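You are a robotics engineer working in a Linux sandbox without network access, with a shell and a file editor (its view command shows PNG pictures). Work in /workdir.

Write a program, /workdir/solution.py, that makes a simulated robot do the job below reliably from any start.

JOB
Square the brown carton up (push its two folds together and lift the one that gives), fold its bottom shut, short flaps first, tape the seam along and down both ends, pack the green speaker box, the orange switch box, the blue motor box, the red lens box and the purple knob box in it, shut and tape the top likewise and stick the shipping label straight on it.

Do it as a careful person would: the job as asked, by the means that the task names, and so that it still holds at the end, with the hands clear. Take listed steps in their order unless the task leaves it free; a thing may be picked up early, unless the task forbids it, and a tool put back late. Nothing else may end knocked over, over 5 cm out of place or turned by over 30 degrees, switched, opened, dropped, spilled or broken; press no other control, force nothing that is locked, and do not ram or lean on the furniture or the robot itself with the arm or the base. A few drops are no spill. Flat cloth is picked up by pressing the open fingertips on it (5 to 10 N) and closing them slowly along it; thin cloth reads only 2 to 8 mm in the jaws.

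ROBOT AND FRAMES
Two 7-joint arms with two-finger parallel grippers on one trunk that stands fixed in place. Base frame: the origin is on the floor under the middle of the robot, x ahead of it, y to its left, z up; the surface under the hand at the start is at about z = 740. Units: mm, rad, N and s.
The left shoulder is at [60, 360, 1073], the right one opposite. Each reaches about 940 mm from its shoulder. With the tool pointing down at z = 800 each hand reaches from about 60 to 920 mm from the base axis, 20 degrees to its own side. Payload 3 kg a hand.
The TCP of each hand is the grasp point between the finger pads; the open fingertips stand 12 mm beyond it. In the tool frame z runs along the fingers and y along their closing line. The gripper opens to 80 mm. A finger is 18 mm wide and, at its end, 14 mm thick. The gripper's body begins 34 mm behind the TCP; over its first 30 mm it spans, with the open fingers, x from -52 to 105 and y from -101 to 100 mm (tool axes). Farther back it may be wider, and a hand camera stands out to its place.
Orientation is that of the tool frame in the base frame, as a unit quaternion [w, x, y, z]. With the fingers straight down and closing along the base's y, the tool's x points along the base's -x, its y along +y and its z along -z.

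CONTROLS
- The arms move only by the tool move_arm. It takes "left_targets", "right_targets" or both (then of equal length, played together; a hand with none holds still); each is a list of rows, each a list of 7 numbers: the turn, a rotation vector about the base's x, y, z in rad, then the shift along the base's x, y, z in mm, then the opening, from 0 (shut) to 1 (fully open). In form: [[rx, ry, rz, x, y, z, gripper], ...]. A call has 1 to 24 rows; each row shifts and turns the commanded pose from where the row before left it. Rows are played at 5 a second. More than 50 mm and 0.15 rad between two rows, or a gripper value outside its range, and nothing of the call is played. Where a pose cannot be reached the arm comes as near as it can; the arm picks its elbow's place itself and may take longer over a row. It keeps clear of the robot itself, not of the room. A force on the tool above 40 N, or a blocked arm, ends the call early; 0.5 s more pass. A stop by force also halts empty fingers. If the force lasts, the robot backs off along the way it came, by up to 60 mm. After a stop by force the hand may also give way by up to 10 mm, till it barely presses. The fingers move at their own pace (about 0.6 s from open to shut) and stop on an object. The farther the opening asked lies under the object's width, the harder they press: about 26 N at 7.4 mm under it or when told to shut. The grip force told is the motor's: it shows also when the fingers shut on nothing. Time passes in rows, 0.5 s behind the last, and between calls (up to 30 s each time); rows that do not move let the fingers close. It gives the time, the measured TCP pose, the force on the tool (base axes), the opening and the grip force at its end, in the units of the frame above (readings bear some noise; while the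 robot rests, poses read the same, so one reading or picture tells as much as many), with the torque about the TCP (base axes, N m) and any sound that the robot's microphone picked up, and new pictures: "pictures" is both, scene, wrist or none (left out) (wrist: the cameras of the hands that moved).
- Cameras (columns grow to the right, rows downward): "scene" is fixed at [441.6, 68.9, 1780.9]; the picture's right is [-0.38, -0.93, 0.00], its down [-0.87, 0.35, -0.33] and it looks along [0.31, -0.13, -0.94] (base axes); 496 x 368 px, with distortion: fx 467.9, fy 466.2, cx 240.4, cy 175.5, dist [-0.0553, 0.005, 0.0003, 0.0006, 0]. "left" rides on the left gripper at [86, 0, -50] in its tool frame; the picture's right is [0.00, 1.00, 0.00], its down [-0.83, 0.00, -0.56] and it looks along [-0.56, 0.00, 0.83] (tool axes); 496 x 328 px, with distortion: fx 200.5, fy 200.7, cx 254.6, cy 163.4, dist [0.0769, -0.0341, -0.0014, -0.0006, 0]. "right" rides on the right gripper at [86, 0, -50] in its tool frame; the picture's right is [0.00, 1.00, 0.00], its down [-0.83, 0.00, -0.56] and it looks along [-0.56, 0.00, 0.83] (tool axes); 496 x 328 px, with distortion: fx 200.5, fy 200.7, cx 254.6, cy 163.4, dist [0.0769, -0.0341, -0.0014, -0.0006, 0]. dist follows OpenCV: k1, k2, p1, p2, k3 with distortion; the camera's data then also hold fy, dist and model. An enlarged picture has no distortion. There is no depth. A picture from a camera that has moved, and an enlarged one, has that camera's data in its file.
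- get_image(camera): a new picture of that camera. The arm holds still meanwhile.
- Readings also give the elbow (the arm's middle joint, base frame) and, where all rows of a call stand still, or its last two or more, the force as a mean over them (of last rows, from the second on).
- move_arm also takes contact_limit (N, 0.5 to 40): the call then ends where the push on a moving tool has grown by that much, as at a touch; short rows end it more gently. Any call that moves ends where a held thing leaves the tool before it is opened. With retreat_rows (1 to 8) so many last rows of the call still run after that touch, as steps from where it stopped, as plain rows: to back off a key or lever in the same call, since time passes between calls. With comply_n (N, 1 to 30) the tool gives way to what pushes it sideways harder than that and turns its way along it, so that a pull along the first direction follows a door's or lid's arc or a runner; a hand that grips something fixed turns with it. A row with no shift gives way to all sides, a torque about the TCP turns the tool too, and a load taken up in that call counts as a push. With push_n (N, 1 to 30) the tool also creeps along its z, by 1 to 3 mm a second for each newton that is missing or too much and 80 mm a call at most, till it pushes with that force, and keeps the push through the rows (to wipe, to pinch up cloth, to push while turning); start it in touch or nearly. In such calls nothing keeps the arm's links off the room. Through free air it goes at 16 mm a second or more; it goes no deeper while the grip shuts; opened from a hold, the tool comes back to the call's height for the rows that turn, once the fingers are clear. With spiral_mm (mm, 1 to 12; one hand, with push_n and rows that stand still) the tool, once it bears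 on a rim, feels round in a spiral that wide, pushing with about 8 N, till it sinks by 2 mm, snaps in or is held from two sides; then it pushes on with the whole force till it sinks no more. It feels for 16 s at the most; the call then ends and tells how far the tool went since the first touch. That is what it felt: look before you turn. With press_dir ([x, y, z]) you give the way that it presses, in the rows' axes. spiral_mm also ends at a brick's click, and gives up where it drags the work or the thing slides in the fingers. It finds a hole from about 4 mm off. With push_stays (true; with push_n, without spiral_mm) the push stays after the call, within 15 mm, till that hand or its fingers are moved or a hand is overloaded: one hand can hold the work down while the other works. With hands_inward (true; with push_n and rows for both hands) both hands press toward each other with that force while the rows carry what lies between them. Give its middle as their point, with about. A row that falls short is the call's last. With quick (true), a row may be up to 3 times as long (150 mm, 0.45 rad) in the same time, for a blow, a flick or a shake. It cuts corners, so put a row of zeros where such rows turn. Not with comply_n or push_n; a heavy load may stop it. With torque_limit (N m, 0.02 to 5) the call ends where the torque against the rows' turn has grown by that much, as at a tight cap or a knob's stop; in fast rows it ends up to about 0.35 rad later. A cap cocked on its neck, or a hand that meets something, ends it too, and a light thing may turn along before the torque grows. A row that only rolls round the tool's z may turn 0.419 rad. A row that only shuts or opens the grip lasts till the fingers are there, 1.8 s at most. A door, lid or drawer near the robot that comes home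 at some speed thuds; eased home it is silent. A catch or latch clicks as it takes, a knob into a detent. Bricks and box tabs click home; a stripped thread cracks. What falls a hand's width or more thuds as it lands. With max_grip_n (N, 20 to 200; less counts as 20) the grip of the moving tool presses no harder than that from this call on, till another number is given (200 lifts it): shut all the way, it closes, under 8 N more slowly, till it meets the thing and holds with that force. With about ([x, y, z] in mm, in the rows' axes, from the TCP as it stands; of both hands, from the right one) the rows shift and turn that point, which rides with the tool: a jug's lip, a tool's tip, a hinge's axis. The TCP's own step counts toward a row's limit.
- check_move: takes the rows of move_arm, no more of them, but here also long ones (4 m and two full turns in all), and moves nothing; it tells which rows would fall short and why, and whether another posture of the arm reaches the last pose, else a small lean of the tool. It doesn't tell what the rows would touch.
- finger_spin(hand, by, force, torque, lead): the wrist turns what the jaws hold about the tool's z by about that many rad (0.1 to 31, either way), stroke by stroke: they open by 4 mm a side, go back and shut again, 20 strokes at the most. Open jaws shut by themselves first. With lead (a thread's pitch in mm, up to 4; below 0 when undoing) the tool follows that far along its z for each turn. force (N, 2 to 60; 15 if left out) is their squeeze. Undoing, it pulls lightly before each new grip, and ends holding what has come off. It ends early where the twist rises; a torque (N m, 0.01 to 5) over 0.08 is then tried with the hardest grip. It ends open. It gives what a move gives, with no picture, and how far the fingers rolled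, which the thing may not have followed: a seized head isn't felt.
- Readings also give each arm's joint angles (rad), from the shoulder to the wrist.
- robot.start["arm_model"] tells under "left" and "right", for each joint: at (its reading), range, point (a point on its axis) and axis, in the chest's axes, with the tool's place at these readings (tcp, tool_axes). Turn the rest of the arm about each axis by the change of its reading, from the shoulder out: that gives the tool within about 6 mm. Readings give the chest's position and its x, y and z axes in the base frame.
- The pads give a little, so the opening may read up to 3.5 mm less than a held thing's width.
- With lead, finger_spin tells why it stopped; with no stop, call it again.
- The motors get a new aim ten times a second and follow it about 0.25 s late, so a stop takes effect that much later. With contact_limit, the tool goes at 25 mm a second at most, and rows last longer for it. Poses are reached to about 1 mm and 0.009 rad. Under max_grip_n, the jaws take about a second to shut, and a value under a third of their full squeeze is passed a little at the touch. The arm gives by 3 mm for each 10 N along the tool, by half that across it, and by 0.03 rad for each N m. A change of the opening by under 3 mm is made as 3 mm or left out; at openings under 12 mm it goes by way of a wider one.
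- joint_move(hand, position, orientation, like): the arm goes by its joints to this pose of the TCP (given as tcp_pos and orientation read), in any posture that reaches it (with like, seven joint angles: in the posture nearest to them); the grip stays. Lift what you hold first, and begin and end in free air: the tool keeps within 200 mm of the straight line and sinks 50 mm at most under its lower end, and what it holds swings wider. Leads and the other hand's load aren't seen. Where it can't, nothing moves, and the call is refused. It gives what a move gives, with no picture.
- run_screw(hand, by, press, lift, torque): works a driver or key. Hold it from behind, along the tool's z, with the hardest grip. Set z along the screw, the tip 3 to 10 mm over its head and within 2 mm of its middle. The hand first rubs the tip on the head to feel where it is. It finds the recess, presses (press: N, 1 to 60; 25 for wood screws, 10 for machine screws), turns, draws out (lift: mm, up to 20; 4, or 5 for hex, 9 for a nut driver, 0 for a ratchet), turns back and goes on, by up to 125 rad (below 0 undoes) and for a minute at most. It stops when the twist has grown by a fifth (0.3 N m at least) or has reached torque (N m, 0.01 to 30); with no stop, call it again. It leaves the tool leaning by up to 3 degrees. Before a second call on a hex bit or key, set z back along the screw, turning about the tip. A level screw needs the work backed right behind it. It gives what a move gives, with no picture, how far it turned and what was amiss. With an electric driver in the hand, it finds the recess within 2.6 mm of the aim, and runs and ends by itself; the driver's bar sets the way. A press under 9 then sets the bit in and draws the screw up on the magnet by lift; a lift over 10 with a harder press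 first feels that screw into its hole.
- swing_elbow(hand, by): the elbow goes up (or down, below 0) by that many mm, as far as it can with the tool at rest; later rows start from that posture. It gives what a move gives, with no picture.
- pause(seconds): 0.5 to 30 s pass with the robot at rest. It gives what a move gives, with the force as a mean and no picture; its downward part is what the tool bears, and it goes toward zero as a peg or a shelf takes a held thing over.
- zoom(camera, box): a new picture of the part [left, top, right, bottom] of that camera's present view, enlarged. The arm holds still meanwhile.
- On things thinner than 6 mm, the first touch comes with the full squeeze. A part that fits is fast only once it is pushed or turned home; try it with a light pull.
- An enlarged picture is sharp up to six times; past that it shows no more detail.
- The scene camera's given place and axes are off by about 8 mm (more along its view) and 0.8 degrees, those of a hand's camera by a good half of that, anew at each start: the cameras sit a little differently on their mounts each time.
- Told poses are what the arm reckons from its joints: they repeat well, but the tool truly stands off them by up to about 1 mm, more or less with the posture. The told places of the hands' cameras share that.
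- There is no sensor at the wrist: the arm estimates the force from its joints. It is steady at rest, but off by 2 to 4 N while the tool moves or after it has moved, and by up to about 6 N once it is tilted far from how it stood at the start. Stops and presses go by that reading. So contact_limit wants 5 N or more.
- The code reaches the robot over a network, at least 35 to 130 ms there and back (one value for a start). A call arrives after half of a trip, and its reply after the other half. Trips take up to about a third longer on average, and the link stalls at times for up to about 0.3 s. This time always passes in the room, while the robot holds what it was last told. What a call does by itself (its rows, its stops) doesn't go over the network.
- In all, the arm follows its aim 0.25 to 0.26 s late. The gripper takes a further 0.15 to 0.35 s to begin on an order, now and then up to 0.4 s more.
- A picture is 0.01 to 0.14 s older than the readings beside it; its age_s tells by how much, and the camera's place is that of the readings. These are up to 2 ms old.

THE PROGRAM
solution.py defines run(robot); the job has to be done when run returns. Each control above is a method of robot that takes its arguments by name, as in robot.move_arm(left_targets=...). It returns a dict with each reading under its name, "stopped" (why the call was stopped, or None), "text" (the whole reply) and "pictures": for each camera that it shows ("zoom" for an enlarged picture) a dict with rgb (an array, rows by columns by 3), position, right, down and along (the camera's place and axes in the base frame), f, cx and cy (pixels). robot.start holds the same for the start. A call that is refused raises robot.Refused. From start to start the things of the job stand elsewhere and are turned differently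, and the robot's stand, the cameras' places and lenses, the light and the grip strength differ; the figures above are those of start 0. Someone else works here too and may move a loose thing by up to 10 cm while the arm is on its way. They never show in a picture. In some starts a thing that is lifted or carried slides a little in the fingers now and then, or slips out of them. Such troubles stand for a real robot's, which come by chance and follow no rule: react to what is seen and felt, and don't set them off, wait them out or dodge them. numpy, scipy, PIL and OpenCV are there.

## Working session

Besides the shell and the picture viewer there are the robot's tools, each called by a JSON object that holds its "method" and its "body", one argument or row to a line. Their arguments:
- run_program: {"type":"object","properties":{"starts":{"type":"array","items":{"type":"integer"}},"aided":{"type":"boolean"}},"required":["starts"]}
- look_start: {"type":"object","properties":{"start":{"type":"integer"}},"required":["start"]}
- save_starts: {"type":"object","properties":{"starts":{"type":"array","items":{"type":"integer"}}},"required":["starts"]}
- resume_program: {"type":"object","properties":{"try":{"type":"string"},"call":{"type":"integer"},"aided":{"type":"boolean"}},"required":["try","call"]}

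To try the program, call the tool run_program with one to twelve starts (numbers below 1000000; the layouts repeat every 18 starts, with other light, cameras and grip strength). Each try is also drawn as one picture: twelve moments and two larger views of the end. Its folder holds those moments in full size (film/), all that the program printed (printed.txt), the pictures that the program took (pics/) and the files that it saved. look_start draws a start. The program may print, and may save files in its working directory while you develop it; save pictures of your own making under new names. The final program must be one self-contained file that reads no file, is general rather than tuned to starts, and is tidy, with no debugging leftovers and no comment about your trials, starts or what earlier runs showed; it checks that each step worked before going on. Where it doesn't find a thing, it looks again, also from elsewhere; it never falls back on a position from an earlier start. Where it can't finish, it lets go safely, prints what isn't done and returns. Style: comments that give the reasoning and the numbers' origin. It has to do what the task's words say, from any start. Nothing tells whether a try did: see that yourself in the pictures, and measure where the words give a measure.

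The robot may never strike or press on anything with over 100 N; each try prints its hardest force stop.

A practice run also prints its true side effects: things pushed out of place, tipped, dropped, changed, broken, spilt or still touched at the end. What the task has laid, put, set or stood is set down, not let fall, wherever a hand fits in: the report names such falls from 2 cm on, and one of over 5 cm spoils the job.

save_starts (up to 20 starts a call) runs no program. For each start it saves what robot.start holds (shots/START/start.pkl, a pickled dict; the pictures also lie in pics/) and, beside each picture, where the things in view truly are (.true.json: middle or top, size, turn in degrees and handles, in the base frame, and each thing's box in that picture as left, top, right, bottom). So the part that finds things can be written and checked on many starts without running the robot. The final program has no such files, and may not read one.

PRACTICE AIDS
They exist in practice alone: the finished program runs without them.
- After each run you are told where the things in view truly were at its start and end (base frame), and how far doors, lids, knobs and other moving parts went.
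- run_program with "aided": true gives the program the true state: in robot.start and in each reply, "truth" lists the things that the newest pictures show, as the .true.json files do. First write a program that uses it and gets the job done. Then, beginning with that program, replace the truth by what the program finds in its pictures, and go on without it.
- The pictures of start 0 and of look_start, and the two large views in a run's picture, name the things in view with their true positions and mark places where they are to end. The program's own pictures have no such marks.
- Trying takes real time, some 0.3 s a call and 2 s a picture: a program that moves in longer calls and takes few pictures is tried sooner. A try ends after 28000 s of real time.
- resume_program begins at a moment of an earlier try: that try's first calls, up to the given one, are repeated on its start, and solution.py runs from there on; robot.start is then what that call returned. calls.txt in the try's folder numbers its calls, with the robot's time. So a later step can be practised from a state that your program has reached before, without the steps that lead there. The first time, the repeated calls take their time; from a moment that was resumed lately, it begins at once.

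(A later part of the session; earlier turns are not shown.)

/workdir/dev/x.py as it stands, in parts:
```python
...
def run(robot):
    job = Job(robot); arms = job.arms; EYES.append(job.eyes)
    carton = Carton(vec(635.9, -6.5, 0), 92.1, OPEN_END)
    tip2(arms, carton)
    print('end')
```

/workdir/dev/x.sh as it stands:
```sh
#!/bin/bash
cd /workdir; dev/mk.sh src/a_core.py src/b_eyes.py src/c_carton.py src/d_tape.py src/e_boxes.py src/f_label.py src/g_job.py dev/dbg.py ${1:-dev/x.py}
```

```bash
cd /workdir && cat src/a_core.py && cat dev/dbg.py
```

```text
"""Make up the carton, tape its bottom, pack the five boxes, tape its top and label it.

Things are found by the hands' cameras: the outline of a thing's known shape is laid on the edge of
its colour in the pictures. Every step ends with a new look, and is done again from what that look
shows if it did not work. Job.steps lists the steps.

Lengths are in mm and angles in degrees, but joint angles in rad. The sizes of hand and arm are those
of the robot's description, the sizes of the things are their own measures, and the fingers' ways are
worked out from both. The arm gives by about 1 mm for 2 N, so a press is an aim that many mm into the card.
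A list of joint angles is a posture from which the moves that follow stay inside the joints' ranges.
"""
import itertools

import cv2
import numpy as np
from scipy.ndimage import map_coordinates
from scipy.optimize import least_squares
from scipy.spatial.transform import Rotation

EX, EY, EZ = np.eye(3)
HANDS = ("left", "right")
SIDE = {"left": 1, "right": -1}
SHOULDER = {hand: np.array([60.0, 360.0 * SIDE[hand], 1073.0]) for hand in HANDS}
TABLE = 740.0   # the height of the surface under the hands
HOME_JOINTS = 0.1, 0.2, 0.05, 1.85, 0, 1.1, 0.25   # elbow up, fingers down, the wrist in the middle of its range


class Trouble(Exception):
    """Something did not go as planned."""


# ---------------------------------------------------------------- geometry

def vec(*values):
    return np.array(values, float)


def level(point, z=0):
    """The point moved plumb to a height."""
    return vec(point[0], point[1], z)


def unit(v):
    return np.asarray(v, float) / np.linalg.norm(v)


def sind(deg):
    return np.sin(np.radians(deg))


def cosd(deg):
    return np.cos(np.radians(deg))


def heading(deg):
    """Level unit vector, so many degrees to the left of straight ahead."""
    return vec(cosd(deg), sind(deg), 0)


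def bearing_of(v):
    return np.degrees(np.arctan2(v[1], v[0]))


def wrap(deg, period=360):
    """The same angle, as near to zero as it can be."""
    return (deg + period / 2) % period - period / 2


def turn(axis, deg):
    return Rotation.from_rotvec(unit(axis) * np.radians(deg)).as_matrix()


def tool(along, camera_side):
    """Tool axes with the fingers along one direction and the camera toward another."""
    z = unit(along)
    x = unit(camera_side - z * np.dot(camera_side, z))
    return np.column_stack([x, np.cross(z, x), z])


def upright(camera_side, pitch=0):
    """Fingers down, then swung toward the camera's side by pitch degrees."""
    return tool(-EZ * cosd(pitch) + camera_side * sind(pitch),
                camera_side * cosd(pitch) + EZ * sind(pitch))


def placed(point, axes, part, grip=None):
    """The waypoint that puts a part of the tool (given in tool axes) on a point."""
    return point - axes @ part, axes, grip


def wrist_from_shoulder(hand, point, axes):
    """The wrist lies 207 mm up the tool; the stretched arm takes it about 780 mm from the shoulder."""
    return point - axes[:, 2] * 207 - SHOULDER[hand]


def within_span(hand, point, axes):
    """The point, drawn level toward the shoulder as far as it takes to leave the arm 30 mm to spare."""
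    arm = wrist_from_shoulder(hand, point, axes)
    return point - unit(level(arm)) * max(0, np.linalg.norm(arm[:2]) - np.sqrt(750 ** 2 - arm[2] ** 2))


def both(pose, *stops):
    """Waypoints for both hands from one rule, pose(hand, *stop)."""
    return {hand: [pose(hand, *stop) for stop in stops] for hand in HANDS}


# ---------------------------------------------------------------- the arms

class Arms:
    """Moves both hands through waypoints (position, axes, opening) and keeps the readings."""

    def __init__(self, robot):
        self.robot = robot
        self.reading = robot.start
        self.sounds = ""
        self.aim = {}
        self.grip = {}
        for hand in HANDS:
            self.grip[hand] = min(1.0, self.width(hand) / 80)
            self.aim[hand] = (self.position(hand), self.axes(hand))

    def call(self, control, **arguments):
        try:
            reply = getattr(self.robot, control)(**arguments)
        except self.robot.Refused as refusal:
            raise Trouble("the robot refused: %s" % refusal)
        return self.note(reply)

    def note(self, reply):
        if "left_tcp_pos" in reply:
            self.reading = reply
        self.sounds += "".join(line for line in reply["text"].split("\n") if line.startswith("heard"))
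        return reply

    def position(self, hand):
        return vec(*self.reading[hand + "_tcp_pos"])

    def axes(self, hand):
        w, x, y, z = self.reading[hand + "_orientation"]
        return Rotation.from_quat([x, y, z, w]).as_matrix()

    def force(self, hand):
        return vec(*(self.reading.get(hand + "_mean force") or self.reading[hand + "_contact_force"]))

    def width(self, hand):
        return self.reading[hand + "_grip_width"]

    def holds(self, hand, least):
        """Whether the jaws are shut on something at least that thick."""
        return self.grip[hand] == 0 and self.width(hand) > least

    def move(self, left=None, right=None, step=45, swing=0.14, may_stop=False, **options):
        """Play waypoints, both hands in step. None in a waypoint keeps what was.
        step (mm) and swing (rad) are the most for one row of 0.2 s; the robot allows 50 and 0.15, and 24 rows a call.
        Returns False if a touch or the arm's reach ended the move, where that is allowed."""
        ways = {hand: way for hand, way in zip(HANDS, (left, right)) if way}
        rows = {hand: [] for hand in ways}
        for k in range(max(map(len, ways.values()))):
            legs = {}
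            for hand, way in ways.items():
                point, axes, grip = (tuple(way[k]) + (None,))[:3] if k < len(way) else (None,) * 3
                old_point, old_axes = self.aim[hand]
                point = old_point if point is None else point
                axes = old_axes if axes is None else axes
                if grip is not None:
                    self.grip[hand] = grip
                legs[hand] = np.r_[Rotation.from_matrix(axes @ old_axes.T).as_rotvec(), point - old_point]
                self.aim[hand] = (point, axes)
            count = max(1, *(int(np.ceil(max(np.linalg.norm(leg[:3]) / swing, np.linalg.norm(leg[3:]) / step)))
                             for leg in legs.values()))
            for hand, leg in legs.items():
                rows[hand] += [(leg / count).tolist() + [float(self.grip[hand])]] * count
        for first in range(0, len(rows[hand]), 24):
            targets = {hand + "_targets": rows[hand][first:first + 24] for hand in rows}
            if not self.went_through(self.call("move_arm", pictures="none", **targets, **options), ways, may_stop):
                return False
        return True

    def went_through(self, reply, hands, may_stop=False):
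        """Whether a move ran to its end. If not, the next one begins where the hands truly are."""
        if not reply["stopped"] and "out of reach" not in reply["text"]:
            return True
        for hand in hands:
            self.aim[hand] = (self.position(hand), self.axes(hand))
        if not may_stop:
            raise Trouble("a move was cut short (%s)" % (reply["stopped"] or "out of reach"))
        return False

    def one(self, hand, *way, **options):
        return self.move(**{hand: way}, **options)

    def shift(self, hand, by, grip=None, **options):
        return self.one(hand, (self.aim[hand][0] + by, None, grip), **options)

    def set_grip(self, hand, grip):
        """Two more rows at rest give the fingers their 0.6 s."""
        self.one(hand, (None, None, grip), (None, None), (None, None))

    def rest(self, seconds=0.5):
        self.call("pause", seconds=seconds)

    def posture(self, hand, point, axes, joints, may_stop=False):
        """Go by the joints into a known posture: the elbow drifts in straight moves.
        A great change that is refused, as the hand would dip on the way, is made in thirds."""
        x, y, z, w = Rotation.from_matrix(axes).as_quat().tolist()
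        first = vec(*self.reading[hand + "_joint angles"])
        for parts in ((1,), (0.33, 0.67, 1)):
            try:
                for part in parts:
                    reply = self.robot.joint_move(hand=hand, position=point.tolist(), orientation=[w, x, y, z],
                                                  like=(first + (joints - first) * part).tolist())
                    self.aim[hand] = (point, axes)
                    if not self.went_through(self.note(reply), [hand], may_stop):
                        return False
                return True
            except self.robot.Refused:
                continue
        if not may_stop:
            raise Trouble("the %s arm finds no way" % hand)
        return False

    def rise(self, hand, height, grip=None):
        """Go up to a height, if the hand is not above it already."""
        point, axes = self.aim[hand]
        if point[2] < height - 1:
            self.one(hand, (within_span(hand, level(point, height), axes), axes), may_stop=True)
        if grip not in (None, self.grip[hand]):
            self.one(hand, (None, None, grip))

    def home(self, *hands):
        """Raise the hands, unwind their wrists and bring them to the robot's sides, elbows up."""
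        for hand in hands:
            self.rise(hand, 1000)
            point, axes = self.aim[hand]
            place = vec(670, 300 * SIDE[hand], 1060)
            roll = np.degrees(self.reading[hand + "_joint angles"][6] - HOME_JOINTS[6]) * SIDE[hand]
            self.one(hand, *[(point + (place - point) * part, axes @ turn(EZ, roll * part)) for part in (0.33, 0.67, 1)],
                     (place, upright(-EX)), may_stop=True)
            self.posture(hand, place, upright(-EX), HOME_JOINTS, may_stop=True)

    def draw_back(self):
        """Set down what is held, take the hands out along their fingers and bring them home.
        Boxes and the gun are over 15 mm thick and card over 1.5 mm; the label stays in the jaws."""
        for hand in HANDS:
            if self.holds(hand, 15):
                self.one(hand, (level(self.aim[hand][0], TABLE + 30), None), step=10, contact_limit=10, may_stop=True)
            if self.holds(hand, 1.5):
                self.set_grip(hand, min(1.0, (self.width(hand) + 16) / 80))
            if self.aim[hand][0][2] < 1000:
                self.shift(hand, self.aim[hand][1][:, 2] * -50 + EZ * 10, step=12, may_stop=True)
        for hand in HANDS:
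            self.rise(hand, 1000)
        # The hand that is further over on its own side makes way for the other.
        self.home(*sorted(HANDS, key=lambda hand: -SIDE[hand] * self.aim[hand][0][1]))


# ---- dev only
import pickle, os, traceback
np.set_printoptions(precision=1, suppress=True, linewidth=200)
EYES = []; TRUTH = {}; SHOTS = []; CALLS = [0]; VERBOSE = False
import builtins
def print(*a, **k):
    with open('log.txt', 'a') as f: builtins.print(*a, file=f, **k)
    if not str(a[0])[:1].isdigit() and not str(a[0]).startswith(('== step', 'survey', '   ')): builtins.print(' '.join(map(str, a))[:170].replace('a move was cut short ', ''))
_note = Arms.note
def note(self, reply):
    CALLS[0] += 1
    for t in reply.get('truth') or []: TRUTH[t['name']] = t
    if 'out of reach' in reply['text'] or reply.get('stopped'):
        print('   !', CALLS[0], (reply.get('stopped') or '')[:110], [l[l.find('row'):][:100] for l in reply['text'].split('\n') if 'out of reach' in l])
        for h in HANDS: print('     ', h, vec(*reply[h + '_tcp_pos']), 'F', vec(*reply[h + '_contact_force']), 'T', np.round(reply[h + '_torque'], 2), 'q', *np.round(reply[h + '_joint angles'], 2))
    return _note(self, reply)
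Arms.note = note
_init = Arms.__init__
def init(self, robot):
    _init(self, robot)
    for t in robot.start.get('truth') or []: TRUTH[t['name']] = t
    for h in HANDS:
        if robot.start[h + '_finger_force'] > 5: self.grip[h] = 0.0
Arms.__init__ = init
def angles():
    out = []
    for n, t in TRUTH.items():
        if 'now' in t and ('wall' not in n or 'left' in n): out.append(''.join(w[0] for w in n.replace('brown carton ', '').replace('back', 'Back').split()) + '=%d' % t['now'])
    c = TRUTH.get('brown carton')
    return ' '.join(sorted(out)) + (' | %s %s yaw %s' % (true_centre(), vec(*c['centre'][:2]), c['yaw']) if c else '')
def true_centre():
    a, b = TRUTH.get('brown carton'), TRUTH.get('brown carton back wall')
    return (vec(*a['centre']) + vec(*b['centre'])) / 2 if a and b else None
def peek(arms, cam='scene'):
    return arms.note(arms.robot.get_image(camera=cam))['pictures'][cam]
def peeked(arms):
    if TRUTH and VERBOSE: peek(arms); return angles()
    return ''
def J(arms, h): return np.array2string(np.array(arms.reading[h + '_joint angles']), precision=2)
def proj(pic, P):
    d = np.asarray(P, float) - pic['position']; z = d @ pic['along']; x = d @ pic['right'] / z; y = d @ pic['down'] / z
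    k = pic.get('dist', np.zeros(5)); r2 = x * x + y * y; s = 1 + k[0] * r2 + k[1] * r2 * r2
    return np.stack([pic['f'] * x * s + pic['cx'], pic.get('fy', pic['f']) * y * s + pic['cy']], -1)
def zoom(arms, P, size, cam='scene'):
    pic = peek(arms, cam); c = proj(pic, P); H, W = pic['rgb'].shape[:2]
    hh = size * H / W; l = min(max(c[0] - size / 2, 0), W - size); t = min(max(c[1] - hh / 2, 0), H - hh)
    arms.note(arms.robot.zoom(camera=cam, box=[int(l), int(t), int(l + size), int(t + hh)]))
def say(arms, tag, *more):
    print(CALLS[0], tag, 'L', arms.force('left'), 'R', arms.force('right'), arms.sounds, *more); arms.sounds = ''
def piv(arms):
    if not TRUTH: return ''
    peek(arms, 'right'); g = TRUTH['red tape gun']; M = GUN_HOLD @ arms.axes('right').T
    c = M @ (vec(*g['centre']) - arms.position('right')); h = M @ (vec(*g['handles'][0]) - arms.position('right')); d = c - h
    return 'piv %.1f h %s' % (np.degrees(np.arctan2(d[1], d[0])) - 10.3, h)
def gun_truth():
    g = TRUTH.get('red tape gun'); return g and vec(*g['handles'][0][:2], g['yaw'])
def box_truth(colour):
    for n, t in TRUTH.items():
        if n.startswith(colour) and n.endswith('box'): return vec(*t['centre'], t['yaw'], t['tilt'])
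def check(tag, job):
    print(tag, 'label', job.label, TRUTH.get('shipping label', {}).get('centre'), 'gun', job.gun, gun_truth(), 'flat', job.flat, job.boxes)
def lab(arms, cam='scene'):
    if not TRUTH: return ''
    if cam in HANDS: EYES[0].view(cam)
    elif cam: peek(arms, cam)
    t = TRUTH.get('shipping label'); return t and vec(*t['centre'], t['yaw'], t['tilt'])
_view = Eyes.view
def view(self, hand):
    v = _view(self, hand); SHOTS.append(dict(call=CALLS[0], view=dict(v.__dict__), truth=dict(TRUTH), tool=(self.arms.position(hand), self.arms.axes(hand)), by=[f.name for f in traceback.extract_stack()[-5:-1]])); return v
Eyes.view = view
def note_contrast(c): print(CALLS[0], 'tape', (c * 100).astype(int))
def drive(robot, first=0, last=99, state=None):
    job = Job(robot); states = {}; EYES.append(job.eyes)
    if state:
        old = pickle.load(open('/workdir/runs/%s/states.pkl' % state, 'rb'))[first] if isinstance(state, str) else state
        for k, v in old.items():
            if k == 'errors': job.eyes.errors = v
            elif k == 'gains': job.eyes.gains = v
            elif k == 'calls': CALLS[0] = v
            elif k == 'aim': job.arms.aim = v
            elif k == 'grip': job.arms.grip = v
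            elif k == 'carton': job.carton = v and Carton(*v)
            else: setattr(job, k, v)
    try:
        for k, (_, step) in list(enumerate(job.steps()))[first:last]:
            c = job.carton
            states[k] = pickle.loads(pickle.dumps(dict({n: v for n, v in job.__dict__.items() if n not in ('arms', 'eyes', 'views')}, errors=job.eyes.errors, gains=job.eyes.gains, calls=CALLS[0],
                aim=job.arms.aim, grip=job.arms.grip, carton=c and (c.centre, c.seam, c.foot, c.flaps))))
            print('== step', k, 'from call', CALLS[0], 't', job.arms.reading['t']); step()
    except Exception as e:
        print('TROUBLE', CALLS[0], repr(e)[:160], [(f.name, f.lineno) for f in traceback.extract_tb(e.__traceback__)][1:4])
    else:
        print('DONE', job.flaws, angles(), lab(job.arms, None))
        if last > 11: job.arms.draw_back(); job.arms.move(**{hand: [(None, None, 1.0)] for hand in HANDS})
    finally:
        pickle.dump(states, open('states.pkl', 'wb')); pickle.dump(SHOTS, open('views.pkl', 'wb'))
    return job

def true_fallen(g=None):
    g = g or TRUTH.get('red tape gun')
    if not g: return None
    h = vec(*g['handles'][0]); d = vec(*g['centre']) - h; best = None
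    P = np.vstack([HANDLE, ROLL, disc(GUN_ROLLER, 12.5, (-26, 26)), block((70, 150), (-40, 30), (-29,))])
    for r in (1, 45, 89, 135, 179, -135, -89, -45):
        def f(v):
            R = gun_frame(*v)
            return np.r_[R @ vec(95, 17.2, 0) - d, np.degrees(np.arccos(np.clip(R[2, 2], -1, 1))) - g['tilt'], wrap(v[0] - g['yaw']) * 0.3, ((P @ R.T)[:, 2].min() + h[2] - TABLE) * 0.2]
        o = least_squares(f, [g['yaw'], 0, r])
        if best is None or o.cost < best.cost: best = o
    return np.r_[h, wrap(best.x)]
def hang(arms):
    if not TRUTH: return ''
    peek(arms); g = TRUTH['red tape gun']; return vec(*g['centre']) - vec(*g['handles'][0]), g['tilt'], arms.width('right')
```

```bash
cd /workdir && cat src/g_job.py src/h_run.py
```

```text
# ---------------------------------------------------------------- the job

class Job:
    """The steps of the job, and what is known of the things."""

    def __init__(self, robot):
        self.arms = Arms(robot)
        self.eyes = Eyes(self.arms)
        self.boxes, self.bare, self.views, self.flaws = {}, FLOOR_PLACES, [], []
        self.spot = self.label = self.gun = self.flat = self.lying = self.carton = None

    def attempt(self, act):
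        """Do something; if it goes wrong, say so and get the hands clear."""
        try:
            act()
        except Trouble as trouble:
            print("Drawing back:", trouble)
            self.arms.draw_back()

    def until(self, done, act, goes=4):
        """Act and check, again and again. The check also finds out how things stand for the next go."""
        for _ in range(goes):
            self.attempt(act)
            if done():
                return True
        return False

    def must(self, done, act, complaint, goes=4):
        if not self.until(done, act, goes):
            raise Trouble(complaint)

    # ---- finding things

    def survey(self):
        """Find all the things, and choose the spot on which the carton is worked on."""
        views = self.eyes.survey()
        left, right = views[0::2], views[1::2]

        def find(hand, finder, views, name, z):
            found, share = best_of(map(finder, views))
            # What the survey missed is sought from the middle of that hand's half of the table.
            return found if share > 0.6 else self.eyes.search(hand, finder, vec(750, 300 * SIDE[hand], z), name)[0]

        for colour in BOXES:
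            self.boxes[colour] = find("left", lambda view: find_box(view, colour), left[:2] + left[3:4],
                                      colour + " box", BOX_TOP)
        self.gun = find("right", find_gun, right[:2], "tape gun", GUN_LEVEL)
        self.label = find("right", find_label, right, "label", LABEL_LEVEL)
        # The carton is sought outward from the table's middle; it is looked at again before it is touched.
        self.flat = find_card([right[1], right[3], left[3]], flat_shape, vec(690, -40, -90))[0]
        # The gun's roll swings out 180 mm beyond the carton's middle and must clear the label's near end.
        self.spot = vec(np.clip(self.label[0] - 235, 630, 660), -5, 0); check('survey', self)

    def see(self, *cases):
        """Look at the carton. Gives which of the cases (shape, guess) fits it best, and with what numbers."""
        shape, guess = cases[0]
        middle = np.vstack(shape(guess)).mean(axis=0)
        for bearing, tilt, enough in ((65, 38, 0.7), (50, 42, 0.65), (80, 45, 0.55)):
            self.views = self.eyes.overview(middle, bearing, tilt)
            fits = [find_card(self.views, shape, guess) for shape, guess in cases]
            # The first case is the expected one, and wins a near tie.
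            case = int(np.argmax([share - 0.02 * (number > 0) for number, (_, share) in enumerate(fits)]))
            say(self.arms, 'see', case, fits[case][0], *['%.2f' % share for _, share in fits], angles())
            if fits[case][1] > enough:
                return case, fits[case][0]
        raise Trouble("the carton is not as it should be")

    def standing(self, flaps):
        """The case that the carton stands where it was, with its flaps at these angles."""
        return standing_shape(self.carton.foot), np.r_[self.carton.centre[:2], self.carton.seam, flaps]

    def stands(self, found):
        """Take note of the standing carton. It looks the same after half a turn: the nearer bearing is the true one."""
        seam = self.carton.seam + wrap(found[2] - self.carton.seam, 180)
        self.carton = Carton(found, seam, self.carton.foot, tuple(np.clip(found[3:], -110, 95)))
        return np.array(self.carton.flaps)

    def see_flaps(self, *guesses):
        """Find the standing carton. Gives the angles of its flaps: left, right, far and near."""
        return self.stands(self.see(*map(self.standing, guesses))[1])

    def has_moved(self, hand, flaps):
        """A glance with the idle hand while the other one works: is the carton still there?"""
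        found, share = find_card([self.eyes.view(hand)], *self.standing(flaps)); say(self.arms, 'glance', found, '%.2f' % share, angles())
        return share > 0.55 and np.linalg.norm(level(found) - self.carton.centre) > 15

    def off_the_spot(self, seam=SEAM):
        return np.linalg.norm(self.carton.centre - self.spot) > 18 or abs(self.carton.seam - seam) > 6

    # ---- the boxes

    def look_for_box(self, colour):
        """Find a box anew, and note which others have moved. One that has fallen on a narrow side is laid flat."""
        for _ in range(3):
            near = level(self.boxes[colour], BOX_TOP)
            found, view = self.eyes.search("left", lambda view: find_box_any_way_up(view, colour), near, colour + " box")
            self.boxes[colour], height = found[:3], found[5]
            if height == BOX_SIZE[2]:
                break
            over_box(self.arms, found); say(self.arms, 'standing', colour, found, box_truth(colour))
            lay_box_flat(self.arms, found, height)
        for other in self.boxes:
            found, share = find_box(view, other)
            if share > 0.8 and 12 < np.linalg.norm(level(found - self.boxes[other])) < 150:
                self.boxes[other] = found; say(self.arms, 'moved', other, found, box_truth(other))
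        return self.boxes[colour]

    def take_box(self, colour):
        """Grasp a box. One that is out of reach or hemmed in is first slid to where there is room."""
        for slides_left in (3, 2, 1, 0):
            box = self.look_for_box(colour)
            if self.carton and self.carton.centre[1] > -60 and under_flaps(box, self.carton, 0):
                pull_aside(self.arms, self.carton, EY * (-100 - self.carton.centre[1]))
                raise Trouble("the %s box lay under the carton's flaps" % colour)
            way = way_to_room(box, [self.boxes[other] for other in self.boxes if other != colour], self.carton)[1]
            say(self.arms, colour, box, box_truth(colour), way)
            over_box(self.arms, box)
            if not way.any() or not slides_left:
                return grasp_box(self.arms, self.eyes, colour, box)
            slide_box(self.arms, box, way)
            self.boxes[colour] = box + way

    def clear_the_spot(self):
        """Put aside the boxes that lie where the carton is to be worked on."""
        arms, carton, plan = self.arms, Carton(self.spot, SEAM, SHUT_END), []

        def blocked(colour, place):
            return any(overlap(place, (80, 55), self.boxes[other], (80, 55)) for other in self.boxes if other != colour)

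        def park():
            colour, place = plan[0]
            self.take_box(colour)
            places = [self.boxes[colour]] if blocked(colour, place) else [place, self.boxes[colour]]
            self.boxes[colour] = set_box_down(arms, *places)
            if self.boxes[colour] is place:
                del plan[0]
            else:
                plan.clear()
                for other in self.boxes:
                    self.look_for_box(other)

        def clear():
            if not plan or blocked(*plan[0]):
                plan[:] = parking_moves(self.boxes, carton)
            return not plan

        arms.home(*HANDS)
        if not clear():
            self.must(clear, park, "the boxes could not be put aside", 14)

    def look_in(self):
        """Look into the carton, and note where its floor is bare. A box comes to lie a fifth beyond its grasp point."""
        arms = self.arms
        if arms.aim["left"][0][1] > 150:   # the hand has drawn back
            self.see_flaps(self.carton.flaps)
            arms.home(*HANDS)
            over_box(arms, self.carton.centre)
        arms.one("left", in_carton(self.carton, (0, 990, 0)))
        view = self.eyes.view("left")
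        self.bare = [place for place in FLOOR_PLACES if is_bare(view, self.carton, place[0] * 1.2, 54)]; say(arms, 'bare', self.bare)
        return view

    def pack_box(self, colour, tried):
        """Put one box in the carton, on which the right hand's camera keeps an eye."""
        arms = self.arms

        def put():
            arms.one("right", looking(self.carton.at(0, 0, 0), 85, 52, 500))
            self.take_box(colour)
            place = min(self.bare + TOP_PLACES, key=tried.count)
            try:
                arms.one("left", (level(arms.aim["left"][0], 950), None), in_carton(self.carton, place, 950))
                if self.has_moved("right", self.carton.flaps):
                    raise Trouble("the carton has moved")
                tried.append(place)
                put_in(arms, self.carton, place)
            except Trouble:
                if arms.holds("left", 40):
                    arms.rise("left", 950)
                    set_box_down(arms, self.boxes[colour])
                raise

        def packed():
            view = self.look_in()
            if not is_packed(view, colour, self.carton):
                return False
            if is_bare(view, self.carton, 0, 30):
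                self.attempt(lambda: widen_gap(arms, self.carton))
                self.look_in()
            return True

        self.must(packed, put, "the %s box could not be packed" % colour, 8)
        del self.boxes[colour]

    def pack(self):
        self.arms.home("right")
        tried = list(TOP_PLACES)   # so a bare place on the floor has two tries before a box goes on top
        for colour in BOXES:
            self.pack_box(colour, tried)
        self.see_flaps(self.carton.flaps)

    # ---- the carton

    def square(self):
        def act():
            for slides_left in (3, 2, 1, 0):
                self.arms.home(*HANDS)
                if np.all(abs(self.flat - FLAT_PLACE) < (12, 12, 4)) or not slides_left:
                    return square_up(self.arms, self.flat)
                slide_flat(self.arms, self.flat)
                self.flat = self.see((flat_shape, FLAT_PLACE))[1]

        def squared():
            case, found = self.see((lying_shape(OPEN_END), np.r_[FLAT_PLACE[:2] - (0, 143), 0, 0]), (flat_shape, self.flat))
            if case:
                self.flat = found
            else:
                self.lying = found
            return not case and abs(found[3]) < 12

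        self.flat = self.see((flat_shape, self.flat))[1]
        self.must(squared, act, "the carton could not be squared up")

    def stand(self, foot):
        """Stand the lying carton on its far end, which reaches foot mm from the walls' middle."""
        def act():
            self.arms.home("right")
            if self.lying is None:
                carry_by_flap(self.arms, self.carton, self.spot)
            else:
                stand_up(self.arms, self.lying, foot, self.spot)

        def stood():
            self.carton = Carton(self.spot, SEAM, foot)
            case, found = self.see(self.standing(STANDING), (lying_shape(foot), lain))
            self.lying = found if case else None
            if not case:
                self.stands(found)
            return not case and not self.off_the_spot()

        lain = self.lying
        self.must(stood, act, "the carton could not be stood up")

    def shut(self, empty):
        """Fold the upper end shut. Short flaps go in as deep as there is room: to 148 degrees, or to 112 over the boxes.
        They come to rest at about 0.6 of that; a flap that stays at over 20 degrees has been folded."""
        def shorts_in():
            rest, longs = 88 if empty else 65, self.carton.flaps[2:]
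            cases = [(left, right, *longs) for left in (rest, self.carton.flaps[0])
                     for right in (rest, self.carton.flaps[1])]
            return min(self.see_flaps(*cases)[:2]) > 20

        def longs_in():
            cases = [(80, 80, far, near) for far in (48, self.carton.flaps[2]) for near in (48, self.carton.flaps[3])]
            return min(self.see_flaps(*cases)[2:]) > 25

        self.must(shorts_in, lambda: fold_short_flaps(self.arms, self.carton, 148 if empty else 112),
                  "the short flaps do not stay in")
        if not empty:
            # Packing may have shifted the carton, and the far flap's tip is only just within reach.
            self.turn_to(SEAM)
        self.must(longs_in, lambda: fold_long_flaps(self.arms, self.carton, empty), "the long flaps do not stay in")

    def turn_to(self, seam):
        """Turn the shut carton, stroke by stroke, and bring it to the spot."""
        def stroke():
            # Both arms reach round the carton while the line between the hands bears 50 to 147 degrees.
            missing = seam - self.carton.seam
            firsts = [first for first in self.carton.seam % 90 + vec(0, 90) if 45 < first < 147]
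            first = min(firsts, key=lambda first: abs(first + missing - 105))
            self.carton = turn_carton(self.arms, self.carton, first, np.clip(first + missing, 50, 140), self.spot)

        def there():
            self.see_flaps(self.carton.flaps, (80, 80, 48, 48))
            return not self.off_the_spot(seam)

        if self.off_the_spot(seam):
            self.must(there, stroke, "the carton could not be turned", 7)
        self.carton = Carton(self.carton.centre, self.carton.seam % 180, self.carton.foot, self.carton.flaps)

    def look_for_gun(self):
        """Where the gun lies and which way up: its handle's middle, and its yaw, dip and roll."""
        near, views = vec(self.carton.centre[0] + 70, (self.gun[1] - 340) / 2, GUN_LEVEL), []
        self.arms.home("right")

        def look(*stop):
            self.arms.one("right", looking(near, *stop), may_stop=True)
            views.append(self.eyes.view("right"))

        # Six numbers take three views. With each further view, a poorer fit will do.
        look(-10, 30, 520)
        look(35, 35, 400)
        for *stop, enough in ((-50, 35, 400, 0.5), (-5, 25, 380, 0.4), (-30, 50, 450, 0.3)):
            look(*stop)
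            found, share = find_fallen_gun(views[-3:]); say(self.arms, 'fallen', len(views), found, '%.2f' % share, true_fallen())
            if share > enough:
                return found
        raise Trouble("the tape gun is not to be seen")

    def put_gun_back(self):
        """Bring a gun that has fallen, or was set down on the way, back to its place.
        Each go takes it one stage nearer: from standing to lying, from plate up to plate down, and then home."""
        arms, way, free = self.arms, low_way(self.gun, self.carton)[::-1], self.carton.centre - EY * 375

        def act():
            yaw, upness = fallen[3] % 360, gun_frame(*fallen[3:])[2, 2]
            if fallen[2] > TABLE + 130 and 90 < yaw < 150 and gun_frame(*fallen[3:])[2, 1] < -0.5:
                retake_gun(arms, fallen, self.carton)
                lay_gun_down(arms, within_reach(self.gun), self.carton); say(arms, 'retaken')
            elif abs(upness) < 0.55:
                topple_gun(arms, fallen, free); say(arms, 'toppled')
            elif upness > 0:
                slide_gun(arms, fallen, way, self.label); say(arms, 'slid')
            elif np.linalg.norm(level(fallen) - way[0][0]) > 80 or not 98 < yaw < 130 or upness > -0.95:
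                slide_gun(arms, fallen, [(way[0][0], 112)], self.label); say(arms, 'slid free')
            else:
                turn_gun(arms, fallen, free + (140, 45, 0)); say(arms, 'turned')
            arms.rise("right", 960)

        def back():
            fallen[:] = self.look_for_gun()
            return any(np.linalg.norm(level(fallen) - level(place)) < 20
                       and Rotation.from_matrix(gun_frame(*fallen[3:]).T @ gun_frame(place[2])).magnitude() < np.radians(12)
                       for place in (self.gun, within_reach(self.gun)))

        fallen = np.zeros(6)
        if not back():
            self.must(back, act, "the tape gun could not be put back", 8)

    def fetch_gun(self):
        """Take the gun. Where someone has moved it, that is its place from now on."""
        try:
            gun = take_gun(self.arms, self.eyes, self.gun)
        except Trouble:
            self.arms.draw_back()
            self.gun = self.look_for_gun()[[0, 1, 3]]
            self.gun[2] = wrap(self.gun[2])
            raise
        if np.linalg.norm(level(gun - self.gun)) > 35:
            self.gun = gun
        return gun

    def tape_half(self):
        """Tape the right end and the right half of the seam."""
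        arms = self.arms

        def act():
            self.turn_to(SEAM)
            hold_seam(arms, self.carton)
            if self.has_moved("right", SHUT):
                raise Trouble("the carton has moved")
            gun = self.fetch_gun()
            try:
                try:
                    lay_strip(arms, self.eyes, gun, self.carton)
                finally:
                    if arms.holds("right", 15):
                        lay_gun_down(arms, within_reach(self.gun), self.carton)
            except Trouble:
                arms.draw_back()
                self.put_gun_back()
                raise
            release_seam(arms, self.carton)

        def taped():
            arms.home("right")
            arms.one("right", looking(self.carton.at(-70, 0, SHUT_END), 100, 50, 300))
            view = self.eyes.view("right")
            self.see_flaps(SHUT, (80, 80, 48, 48))
            return bare_spots([view] + self.views, self.carton) == 0

        if not self.until(taped, act, 9):
            if min(self.carton.flaps[2:]) < 75:
                raise Trouble("the tape does not hold")
            self.flaws.append("the tape has gaps")

    def tape(self):
        """No arm reaches round both ends with the gun, so two strips overlap in the middle of the seam."""
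        self.tape_half()
        self.turn_to(SEAM - 180)
        self.tape_half()

    def turn_over(self):
        """Two quarter turns: the carton is laid on its side, and stood up again by an open flap."""
        def act():
            self.turn_to(90)
            tip_over(self.arms, self.carton)

        def lies():
            guess = np.r_[(self.spot + EX * 30)[:2], 0, 0]
            case, found = self.see((lying_shape(SHUT_END), guess), self.standing(SHUT))
            if case:
                self.stands(found)
            self.lying = found
            return not case

        self.must(lies, act, "the carton could not be tipped over")
        self.stand(SHUT_END)

    def spread(self):
        self.must(lambda: max(self.see_flaps((-63, -63, -53, -53), self.carton.flaps)) < -40,
                  lambda: spread_flaps(self.arms, self.carton), "the top flaps do not stay out")

    def put_label(self):
        """Take the label from the feeder and stick it on. Only a label that lies flat shows its true size."""
        arms, top = self.arms, self.carton.at(0, 0, SHUT_END + 1)[2]

        def take():
            arms.home("right")
            self.label = self.eyes.search("right", find_label, level(self.label, LABEL_LEVEL), "label")[0]; say(arms, 'label', self.label, lab(arms, None))
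            take_label(arms, self.label)

        def stick():
            if not arms.holds("right", LABEL_THICKNESS / 2):
                return press_label(arms, self.carton, LABEL_PRESSES)
            arms.one("left", looking(self.carton.at(0, 0, 0), -85, 52, 500))
            if self.has_moved("left", SHUT):
                self.see_flaps(SHUT)
            stick_label(arms, self.carton)

        def stuck():
            self.see_flaps(SHUT)
            found, share = best_of(find_label(view, top) for view in self.views); say(arms, 'end', found, share, lab(arms, None))
            return share > 0.6 and abs(wrap(found[2] - self.carton.seam, 180)) < 8

        self.must(lambda: arms.holds("right", LABEL_THICKNESS / 2), take, "the label could not be taken")
        self.must(stuck, stick, "the label is not seen to lie flat and straight", 2)

    def steps(self):
        return [("find the things", self.survey),
                ("make room for the carton", self.clear_the_spot),
                ("square the carton up", self.square),
                ("stand it bottom up", lambda: self.stand(OPEN_END)),
                ("fold its bottom shut", lambda: self.shut(True)),
                ("tape its bottom", self.tape),
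                ("turn it over", self.turn_over),
                ("spread its top flaps", self.spread),
                ("pack the five boxes", self.pack),
                ("fold its top shut", lambda: self.shut(False)),
                ("tape its top", self.tape),
                ("stick the label on", self.put_label)]


def run(robot):
    job = Job(robot)
    steps = job.steps()
    try:
        while steps:
            steps[0][1]()
            del steps[0]
    except Exception as trouble:   # whatever it is, the hands have to come away safely
        print("Cannot go on:", trouble)
        print("Not done:", ", ".join(name for name, _ in steps))
    for flaw in job.flaws:
        print("Not as it should be:", flaw)
    try:
        job.arms.draw_back()
        job.arms.move(**{hand: [(None, None, 1.0)] for hand in HANDS})
    except Trouble as trouble:
        print("The hands could not be brought home:", trouble)
```

```bash
cd /workdir && cat runs/082_start4028/log.txt | head -30; sed -i 's/    tip2(arms, carton)$/    tip2(arms, carton, 22, -6.5)/' dev/x.py && dev/x.sh && tail -8 solution.py
```

```text
1 0 tilt 90 [636.5  -5.  866. ] want z 866 L [ 0.  -5.3  1.1] [0.1 0.2 0.9] R [ 0.9 -1.2 -2. ] [ 0.1 -0.1 -0.2]
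1 0 tilt 90 [635.5  -8.  867. ] want z 866 L [-1.   3.1  0.8] [0.1 0.2 0.5] R [ 2.7 -7.7 -0.8] [ 0.1  0.  -0.1]
1 6 tilt 86 [633.   -7.5 872. ] want z 888 L [-1.1  0.7 -0.1] [ 0.2 -0.   0.6] R [ 3.5 -5.6 -2.3] [-0.   0.1 -0.2]
1 18 tilt 73 [635.   -6.5 884. ] want z 899 L [-0.4  1.2  0.3] [0.4 0.1 0.5] R [-0.1 -4.7 -1.4] [-0.2  0.1 -0.5]
1 30 tilt 60 [636.   -6.5 889. ] want z 903 L [-1.5  0.8 -0.2] [ 0.4 -0.   0.5] R [-0.4 -4.1 -0.9] [-0.1 -0.  -0.3]
1 42 tilt 46 [636.   -6.5 886.5] want z 901 L [-1.7  1.6  1.3] [0.5 0.1 0.4] R [ 1.5 -6.1 -1.7] [ 0.2  0.1 -0. ]
1 60 tilt 20 [633.5  -6.5 869.5] want z 885 L [-0.6  3.3  0.4] [ 0.4 -0.1  0.1] R [ 1.7 -3.9 -1.2] [-0.1  0.2 -0.1]
1 72 tilt 9 [637.   -7.  857.5] want z 868 L [-1.  3.  0.] [ 0.5 -0.1  0.1] R [ 0.5 -4.2 -1.8] [-0.1  0.2  0. ]
end
        if not arms.move(**both(pose, *[(a, sq) for a in A]), may_stop=True): break
        rep(A[-1])

def run(robot):
    job = Job(robot); arms = job.arms; EYES.append(job.eyes)
    carton = Carton(vec(635.9, -6.5, 0), 92.1, OPEN_END)
    tip2(arms, carton, 22, -6.5)
    print('end')
```

{"method": "resume_program", "body": {
  "try": "080_start4028",
  "call": 423,
  "aided": true
}}

```text
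start 4028: the program ran to its end; ended at 730 s after 17 calls; force stops 0; side effects: wj carton right is still touched; wj carton left is still touched; picture: runs/083_start4028/film.png
truly, at the start (base frame, mm): brown carton middle [701.0, -19.0, 742.0], turned -104.0 degrees; green speaker box middle [806.0, 150.0, 757.0], turned -12.0 degrees; brown carton inside top [658.0, -8.0, 818.0], turned -104.0 degrees; orange switch box middle [634.0, 316.0, 757.0], turned -6.0 degrees; blue motor box middle [706.0, 162.0, 757.0], turned 3.0 degrees; red lens box middle [720.0, 312.0, 757.0], turned -85.0 degrees; purple knob box middle [809.0, 262.0, 757.0], turned 82.0 degrees; shipping label middle [870.0, -295.0, 815.0], turned -90.0 degrees; brown carton back bottom flap middle [578.0, -142.0, 751.0], turned to 0.0 degrees (shut 90.0, open 0.0); brown carton back wall middle [664.0, -164.0, 751.0], turned to 178.0 degrees (shut 90.0, open 0.0); brown carton front bottom flap middle [615.0, 3.0, 742.0], turned to 0.0 degrees (shut 90.0, open 0.0); brown carton left bottom flap middle [628.0, 36.0, 748.0], turned to 0.0 degrees (shut 90.0, open 0.0); brown carton left wall middle [710.0, 15.0, 748.0], turned to 2.0 degrees (shut 90.0, open 0.0); brown carton back top flap middle [750.0, -186.0, 751.0], turned to 0.0 degrees (shut 90.0, open 0.0); brown carton front top flap middle [788.0, -41.0, 742.0], turned to 0.0 degrees (shut 90.0, open 0.0); brown carton left top flap middle [792.0, -6.0, 748.0], turned to 0.0 degrees (shut 90.0, open 0.0)
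truly, at the end (base frame, mm): brown carton middle [685.0, -8.0, 801.0], turned 92.0 degrees; green speaker box middle [755.0, 300.0, 757.0], turned 25.0 degrees; brown carton inside top [705.0, -8.0, 887.0], turned 92.0 degrees; orange switch box middle [634.0, 316.0, 757.0], turned -6.0 degrees; blue motor box middle [816.0, 230.0, 757.0], turned 25.0 degrees; red lens box middle [715.0, 379.0, 757.0], turned -156.0 degrees; purple knob box middle [815.0, 379.0, 757.0], turned 25.0 degrees; shipping label middle [870.0, -295.0, 815.0], turned -90.0 degrees; brown carton right wall middle [658.0, 105.0, 875.0], turned to 87.7 degrees (shut 90.0, open 0.0); brown carton left wall middle [666.0, -119.0, 873.0], turned to 87.7 degrees (shut 90.0, open 0.0); brown carton right bottom flap middle [702.0, 68.0, 890.0], turned to 92.4 degrees (shut 90.0, open 0.0); brown carton left bottom flap middle [710.0, -79.0, 886.0], turned to 90.0 degrees (shut 90.0, open 0.0); brown carton right top flap middle [577.0, 102.0, 850.0], turned to 0.0 degrees (shut 90.0, open 0.0); brown carton left top flap middle [585.0, -122.0, 848.0], turned to -0.0 degrees (shut 90.0, open 0.0); brown carton back wall middle [639.0, -6.0, 947.0], turned to 92.3 degrees (shut 90.0, open 0.0); brown carton back bottom flap middle [698.0, -3.0, 926.0], turned to 90.3 degrees (shut 90.0, open 0.0)
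truly, parts that move: brown carton back bottom flap turns from 90 (shut) to 0 (open) degrees: 0 at the start, 0 to 90.3 on the way, 90.3 at the end; brown carton back wall turns from 90 (shut) to 0 (open) degrees: 178 at the start, 92.3 to 178 on the way, 92.3 at the end; brown carton front bottom flap turns from 90 (shut) to 0 (open) degrees: 0 at the start, 0 to 90.3 on the way, 90.3 at the end; brown carton left bottom flap turns from 90 (shut) to 0 (open) degrees: 0 at the start, 0 to 90.5 on the way, 90 at the end; brown carton left wall turns from 90 (shut) to 0 (open) degrees: 2 at the start, 2 to 87.7 on the way, 87.7 at the end; brown carton back top flap turns from 90 (shut) to 0 (open) degrees: 0 at the start, 0 to 0 on the way, 0 at the end; brown carton front top flap turns from 90 (shut) to 0 (open) degrees: 0 at the start, 0 to 0 on the way, 0 at the end; brown carton left top flap turns from 90 (shut) to 0 (open) degrees: 0 at the start, 0 to 0 on the way, -0 at the end
end
```

```bash
cd /workdir && cat runs/083_start4028/log.txt | head -30; grep -n "tipped" runs/07[469]_*/log.txt runs/080_*/log.txt | cut -c1-170 | head -50
```

```text
1 0 tilt 90 [636.5  -5.  866. ] want z 866 L [ 0.  -5.3  1.1] [0.1 0.2 0.9] R [ 0.9 -1.2 -2. ] [ 0.1 -0.1 -0.2]
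1 0 tilt 90 [636.5  -8.  866. ] want z 866 L [-2.   9.   1.4] [0.1 0.1 0.7] R [  3.2 -13.5  -1.5] [ 0.2 -0.1 -0.2]
1 6 tilt 84 [638.5  -8.  895.5] want z 896 L [-0.6  7.   0.5] [-0.   0.1  0.8] R [  3.7 -12.7  -2.9] [ 0.   0.1 -0.3]
1 18 tilt 72 [643.  -7. 906.] want z 907 L [-0.6  8.1  0.2] [0.4 0.  0.8] R [  0.7 -11.8  -2.6] [-0.2  0.1 -0.6]
1 30 tilt 59 [647.5  -7.5 910. ] want z 911 L [-1.3 10.4 -1.1] [ 0.4 -0.1  0.3] R [  1.  -13.4  -1.5] [ 0.1  0.3 -0.4]
1 42 tilt 48 [652.  -7. 907.] want z 909 L [-2.3  9.5  0.2] [0.5 0.1 0.4] R [  1.2 -12.6  -1.7] [ 0.   0.1 -0.2]
1 60 tilt 29 [657.5  -7.5 891. ] want z 893 L [-1.   9.3  0.5] [ 0.5 -0.1  0.1] R [  1.1 -12.1   0.6] [ 0.   0.4 -0.1]
1 72 tilt 17 [662.  -7. 874.] want z 876 L [-1.7  9.4  0.2] [ 0.5 -0.  -0.2] R [  2.5 -11.4   1. ] [-0.1  0.4  0.1]
end
runs/074_start2016/log.txt:112:471 tipped L [-1.3  5.6  1. ] R [ 2.1 -7.9  1.1] 
runs/074_start2017/log.txt:221:774 tipped L [-0.6  6.7 -0.1] R [-0.8 -8.5  0.7] 
runs/074_start2018/log.txt:81:377 tipped L [-0.2  5.8  2.5] R [ 1.2 -8.5 -0.4] 
runs/074_start2020/log.txt:81:421 tipped L [1.1 7.8 0.3] R [ 1.3 -6.1 -0.7] 
runs/074_start2022/log.txt:90:409 tipped L [0.7 9.3 0.8] R [ 0.  -6.5  3.1] 
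runs/074_start2023/log.txt:83:393 tipped L [-0.7  8.8  2.3] R [-0.4 -8.   2.9] 
runs/074_start2025/log.txt:84:404 tipped L [ 0.3  6.4 -0.7] R [ 1.1 -8.6  2.1] 
runs/074_start2026/log.txt:81:416 tipped L [-0.2  8.   0.6] R [ 1.3 -6.7  1.7] 
runs/074_start2029/log.txt:92:426 tipped L [-1.1  7.1  0.2] R [-4.  -8.   5.2] 
runs/074_start2030/log.txt:99:444 tipped L [ 0.1  4.6 -0.3] R [-0.3 -6.2  2.1] 
runs/074_start2032/log.txt:97:437 tipped L [-0.8  8.3  0.3] R [ 0.8 -8.   2.1] 
runs/074_start2033/log.txt:95:430 tipped L [-0.6  7.5  0.5] R [-1.1 -8.1  1.3] 
runs/076_start3007/log.txt:176:535 tipped L [-0.4  9.4  1. ] R [-1.8 -9.1  0.6] 
runs/076_start3008/log.txt:86:397 tipped L [-1.1  8.6 -2.1] R [-4.2 -7.3  3.9] 
runs/076_start3009/log.txt:102:440 tipped L [-2.1  7.6 -0.1] R [ 0.7 -7.5  3.4] 
runs/076_start3011/log.txt:91:406 tipped L [-0.9  9.5  1. ] R [-2.2 -7.4  2.7] 
runs/076_start3012/log.txt:84:396 tipped L [-0.2  8.8  0.2] R [-1.2 -9.5  1.4] 
runs/076_start3014/log.txt:82:396 tipped L [-2.8  5.9  0.8] R [-0.5 -6.3  1. ] 
runs/076_start3015/log.txt:106:492 tipped L [-1.2  7.8  1.2] R [-0.4 -7.9  1.6] 
runs/076_start3017/log.txt:94:437 tipped L [ 0.2  6.7 -0.2] R [ 0.5 -5.6  0.6] 
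runs/076_start3018/log.txt:80:362 tipped L [1.1 9.8 2.1] R [-0.8 -7.9  2.3] 
runs/076_start3020/log.txt:85:391 tipped L [-1.1  8.9 -1.4] R [ 1.  -6.4  2.1] 
runs/076_start3021/log.txt:85:415 tipped L [-0.8  6.   3. ] R [-0.8 -7.6 -0.9] 
runs/079_start4014/log.txt:96:436 tipped L [ 1.3  8.2 -1. ] R [-0.7 -6.5  2.8]  [685.4 119.8 882.5]
runs/079_start4015/log.txt:91:405 tipped L [-0.9  8.5  2.1] R [-0.4 -6.8  2.3]  [658.6 119.6 881.9]
runs/079_start4016/log.txt:82:378 tipped L [0.3 8.8 1.6] R [-0.1 -8.2  2.1]  [685.9 119.7 882.6]
runs/079_start4017/log.txt:101:469 tipped L [-1.7  8.2  2.5] R [-0.9 -9.   2.1]  [685.6 119.5 883.8]
runs/079_start4019/log.txt:86:399 tipped L [-2.4  8.9 -0.2] R [ 1.  -7.2  4.6]  [688.2 119.  882.4]
runs/079_start4021/log.txt:97:409 tipped L [0.3 8.6 2.6] R [-0.5 -6.8  1.9]  [681.6 118.6 882.3]
runs/079_start4025/log.txt:84:394 tipped L [ 0.4  8.  -0.8] R [-0.6 -5.8  0.4]  [688.6 117.9 881.6]
runs/079_start4026/log.txt:108:474 tipped L [-0.6  9.7 -0.2] R [ 0.3 -9.7  3.1]  [662.6 118.8 882.8]
runs/079_start4027/log.txt:126:525 tipped L [-2.  10.2  3.7] R [-2.5 -8.3  4.7]  [689.5 120.  883.4]
runs/079_start4028/log.txt:127:597 tipped L [-2.3  2.6  1.9] R [ 0.9 -8.   1.8]  [660.7 117.2 882.1]
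runs/079_start4030/log.txt:96:435 tipped L [-0.4  6.7 -0.8] R [-1.3 -7.   1.2]  [686.  118.  882.6]
runs/080_start4014/log.txt:104:448 tipped L [0.  7.8 0.1] R [-0.1 -5.8  0.3]  [685.6 118.8 882.3]
runs/080_start4015/log.txt:84:398 tipped L [0.1 7.1 1.2] R [-0.9 -6.3  2.7]  [664.3 119.4 881.8]
runs/080_start4016/log.txt:82:378 tipped L [0.4 8.3 0.5] R [-0.9 -7.9  4. ]  [688.3 118.1 882.8]
runs/080_start4017/log.txt:84:394 tipped L [-1.6  8.6  1.7] R [-1.2 -7.4  1.7]  [683.4 118.3 883.6]
runs/080_start4019/log.txt:84:396 tipped L [-2.3  9.9  1.9] R [ 0.2 -7.7  3.1]  [684.4 119.5 883.2]
runs/080_start4021/log.txt:92:405 tipped L [0.  8.1 0.6] R [-0.4 -9.2  1.3]  [683.6 116.7 883. ]
runs/080_start4023/log.txt:98:427 tipped L [-1.4  6.7  1.3] R [-0.6 -7.6  3.6]  [684.5 117.2 883. ]
runs/080_start4025/log.txt:86:396 tipped L [0.6 8.3 0.4] R [-0.9 -6.2  2.5]  [690.2 118.  883.4]
runs/080_start4026/log.txt:109:491 tipped L [-0.8  9.4 -1.9] R [ 0.  -8.7  3.7]  [665.9 119.6 883.3]
runs/080_start4027/log.txt:113:475 tipped L [-2.5  9.  -0.7] R [-0.5 -7.3  2.1]  [684.9 119.6 883.7]
runs/080_start4030/log.txt:86:413 tipped L [0.3 5.4 2. ] R [-3.2 -8.5  3.6]  [685.3 118.1 882.7]
```

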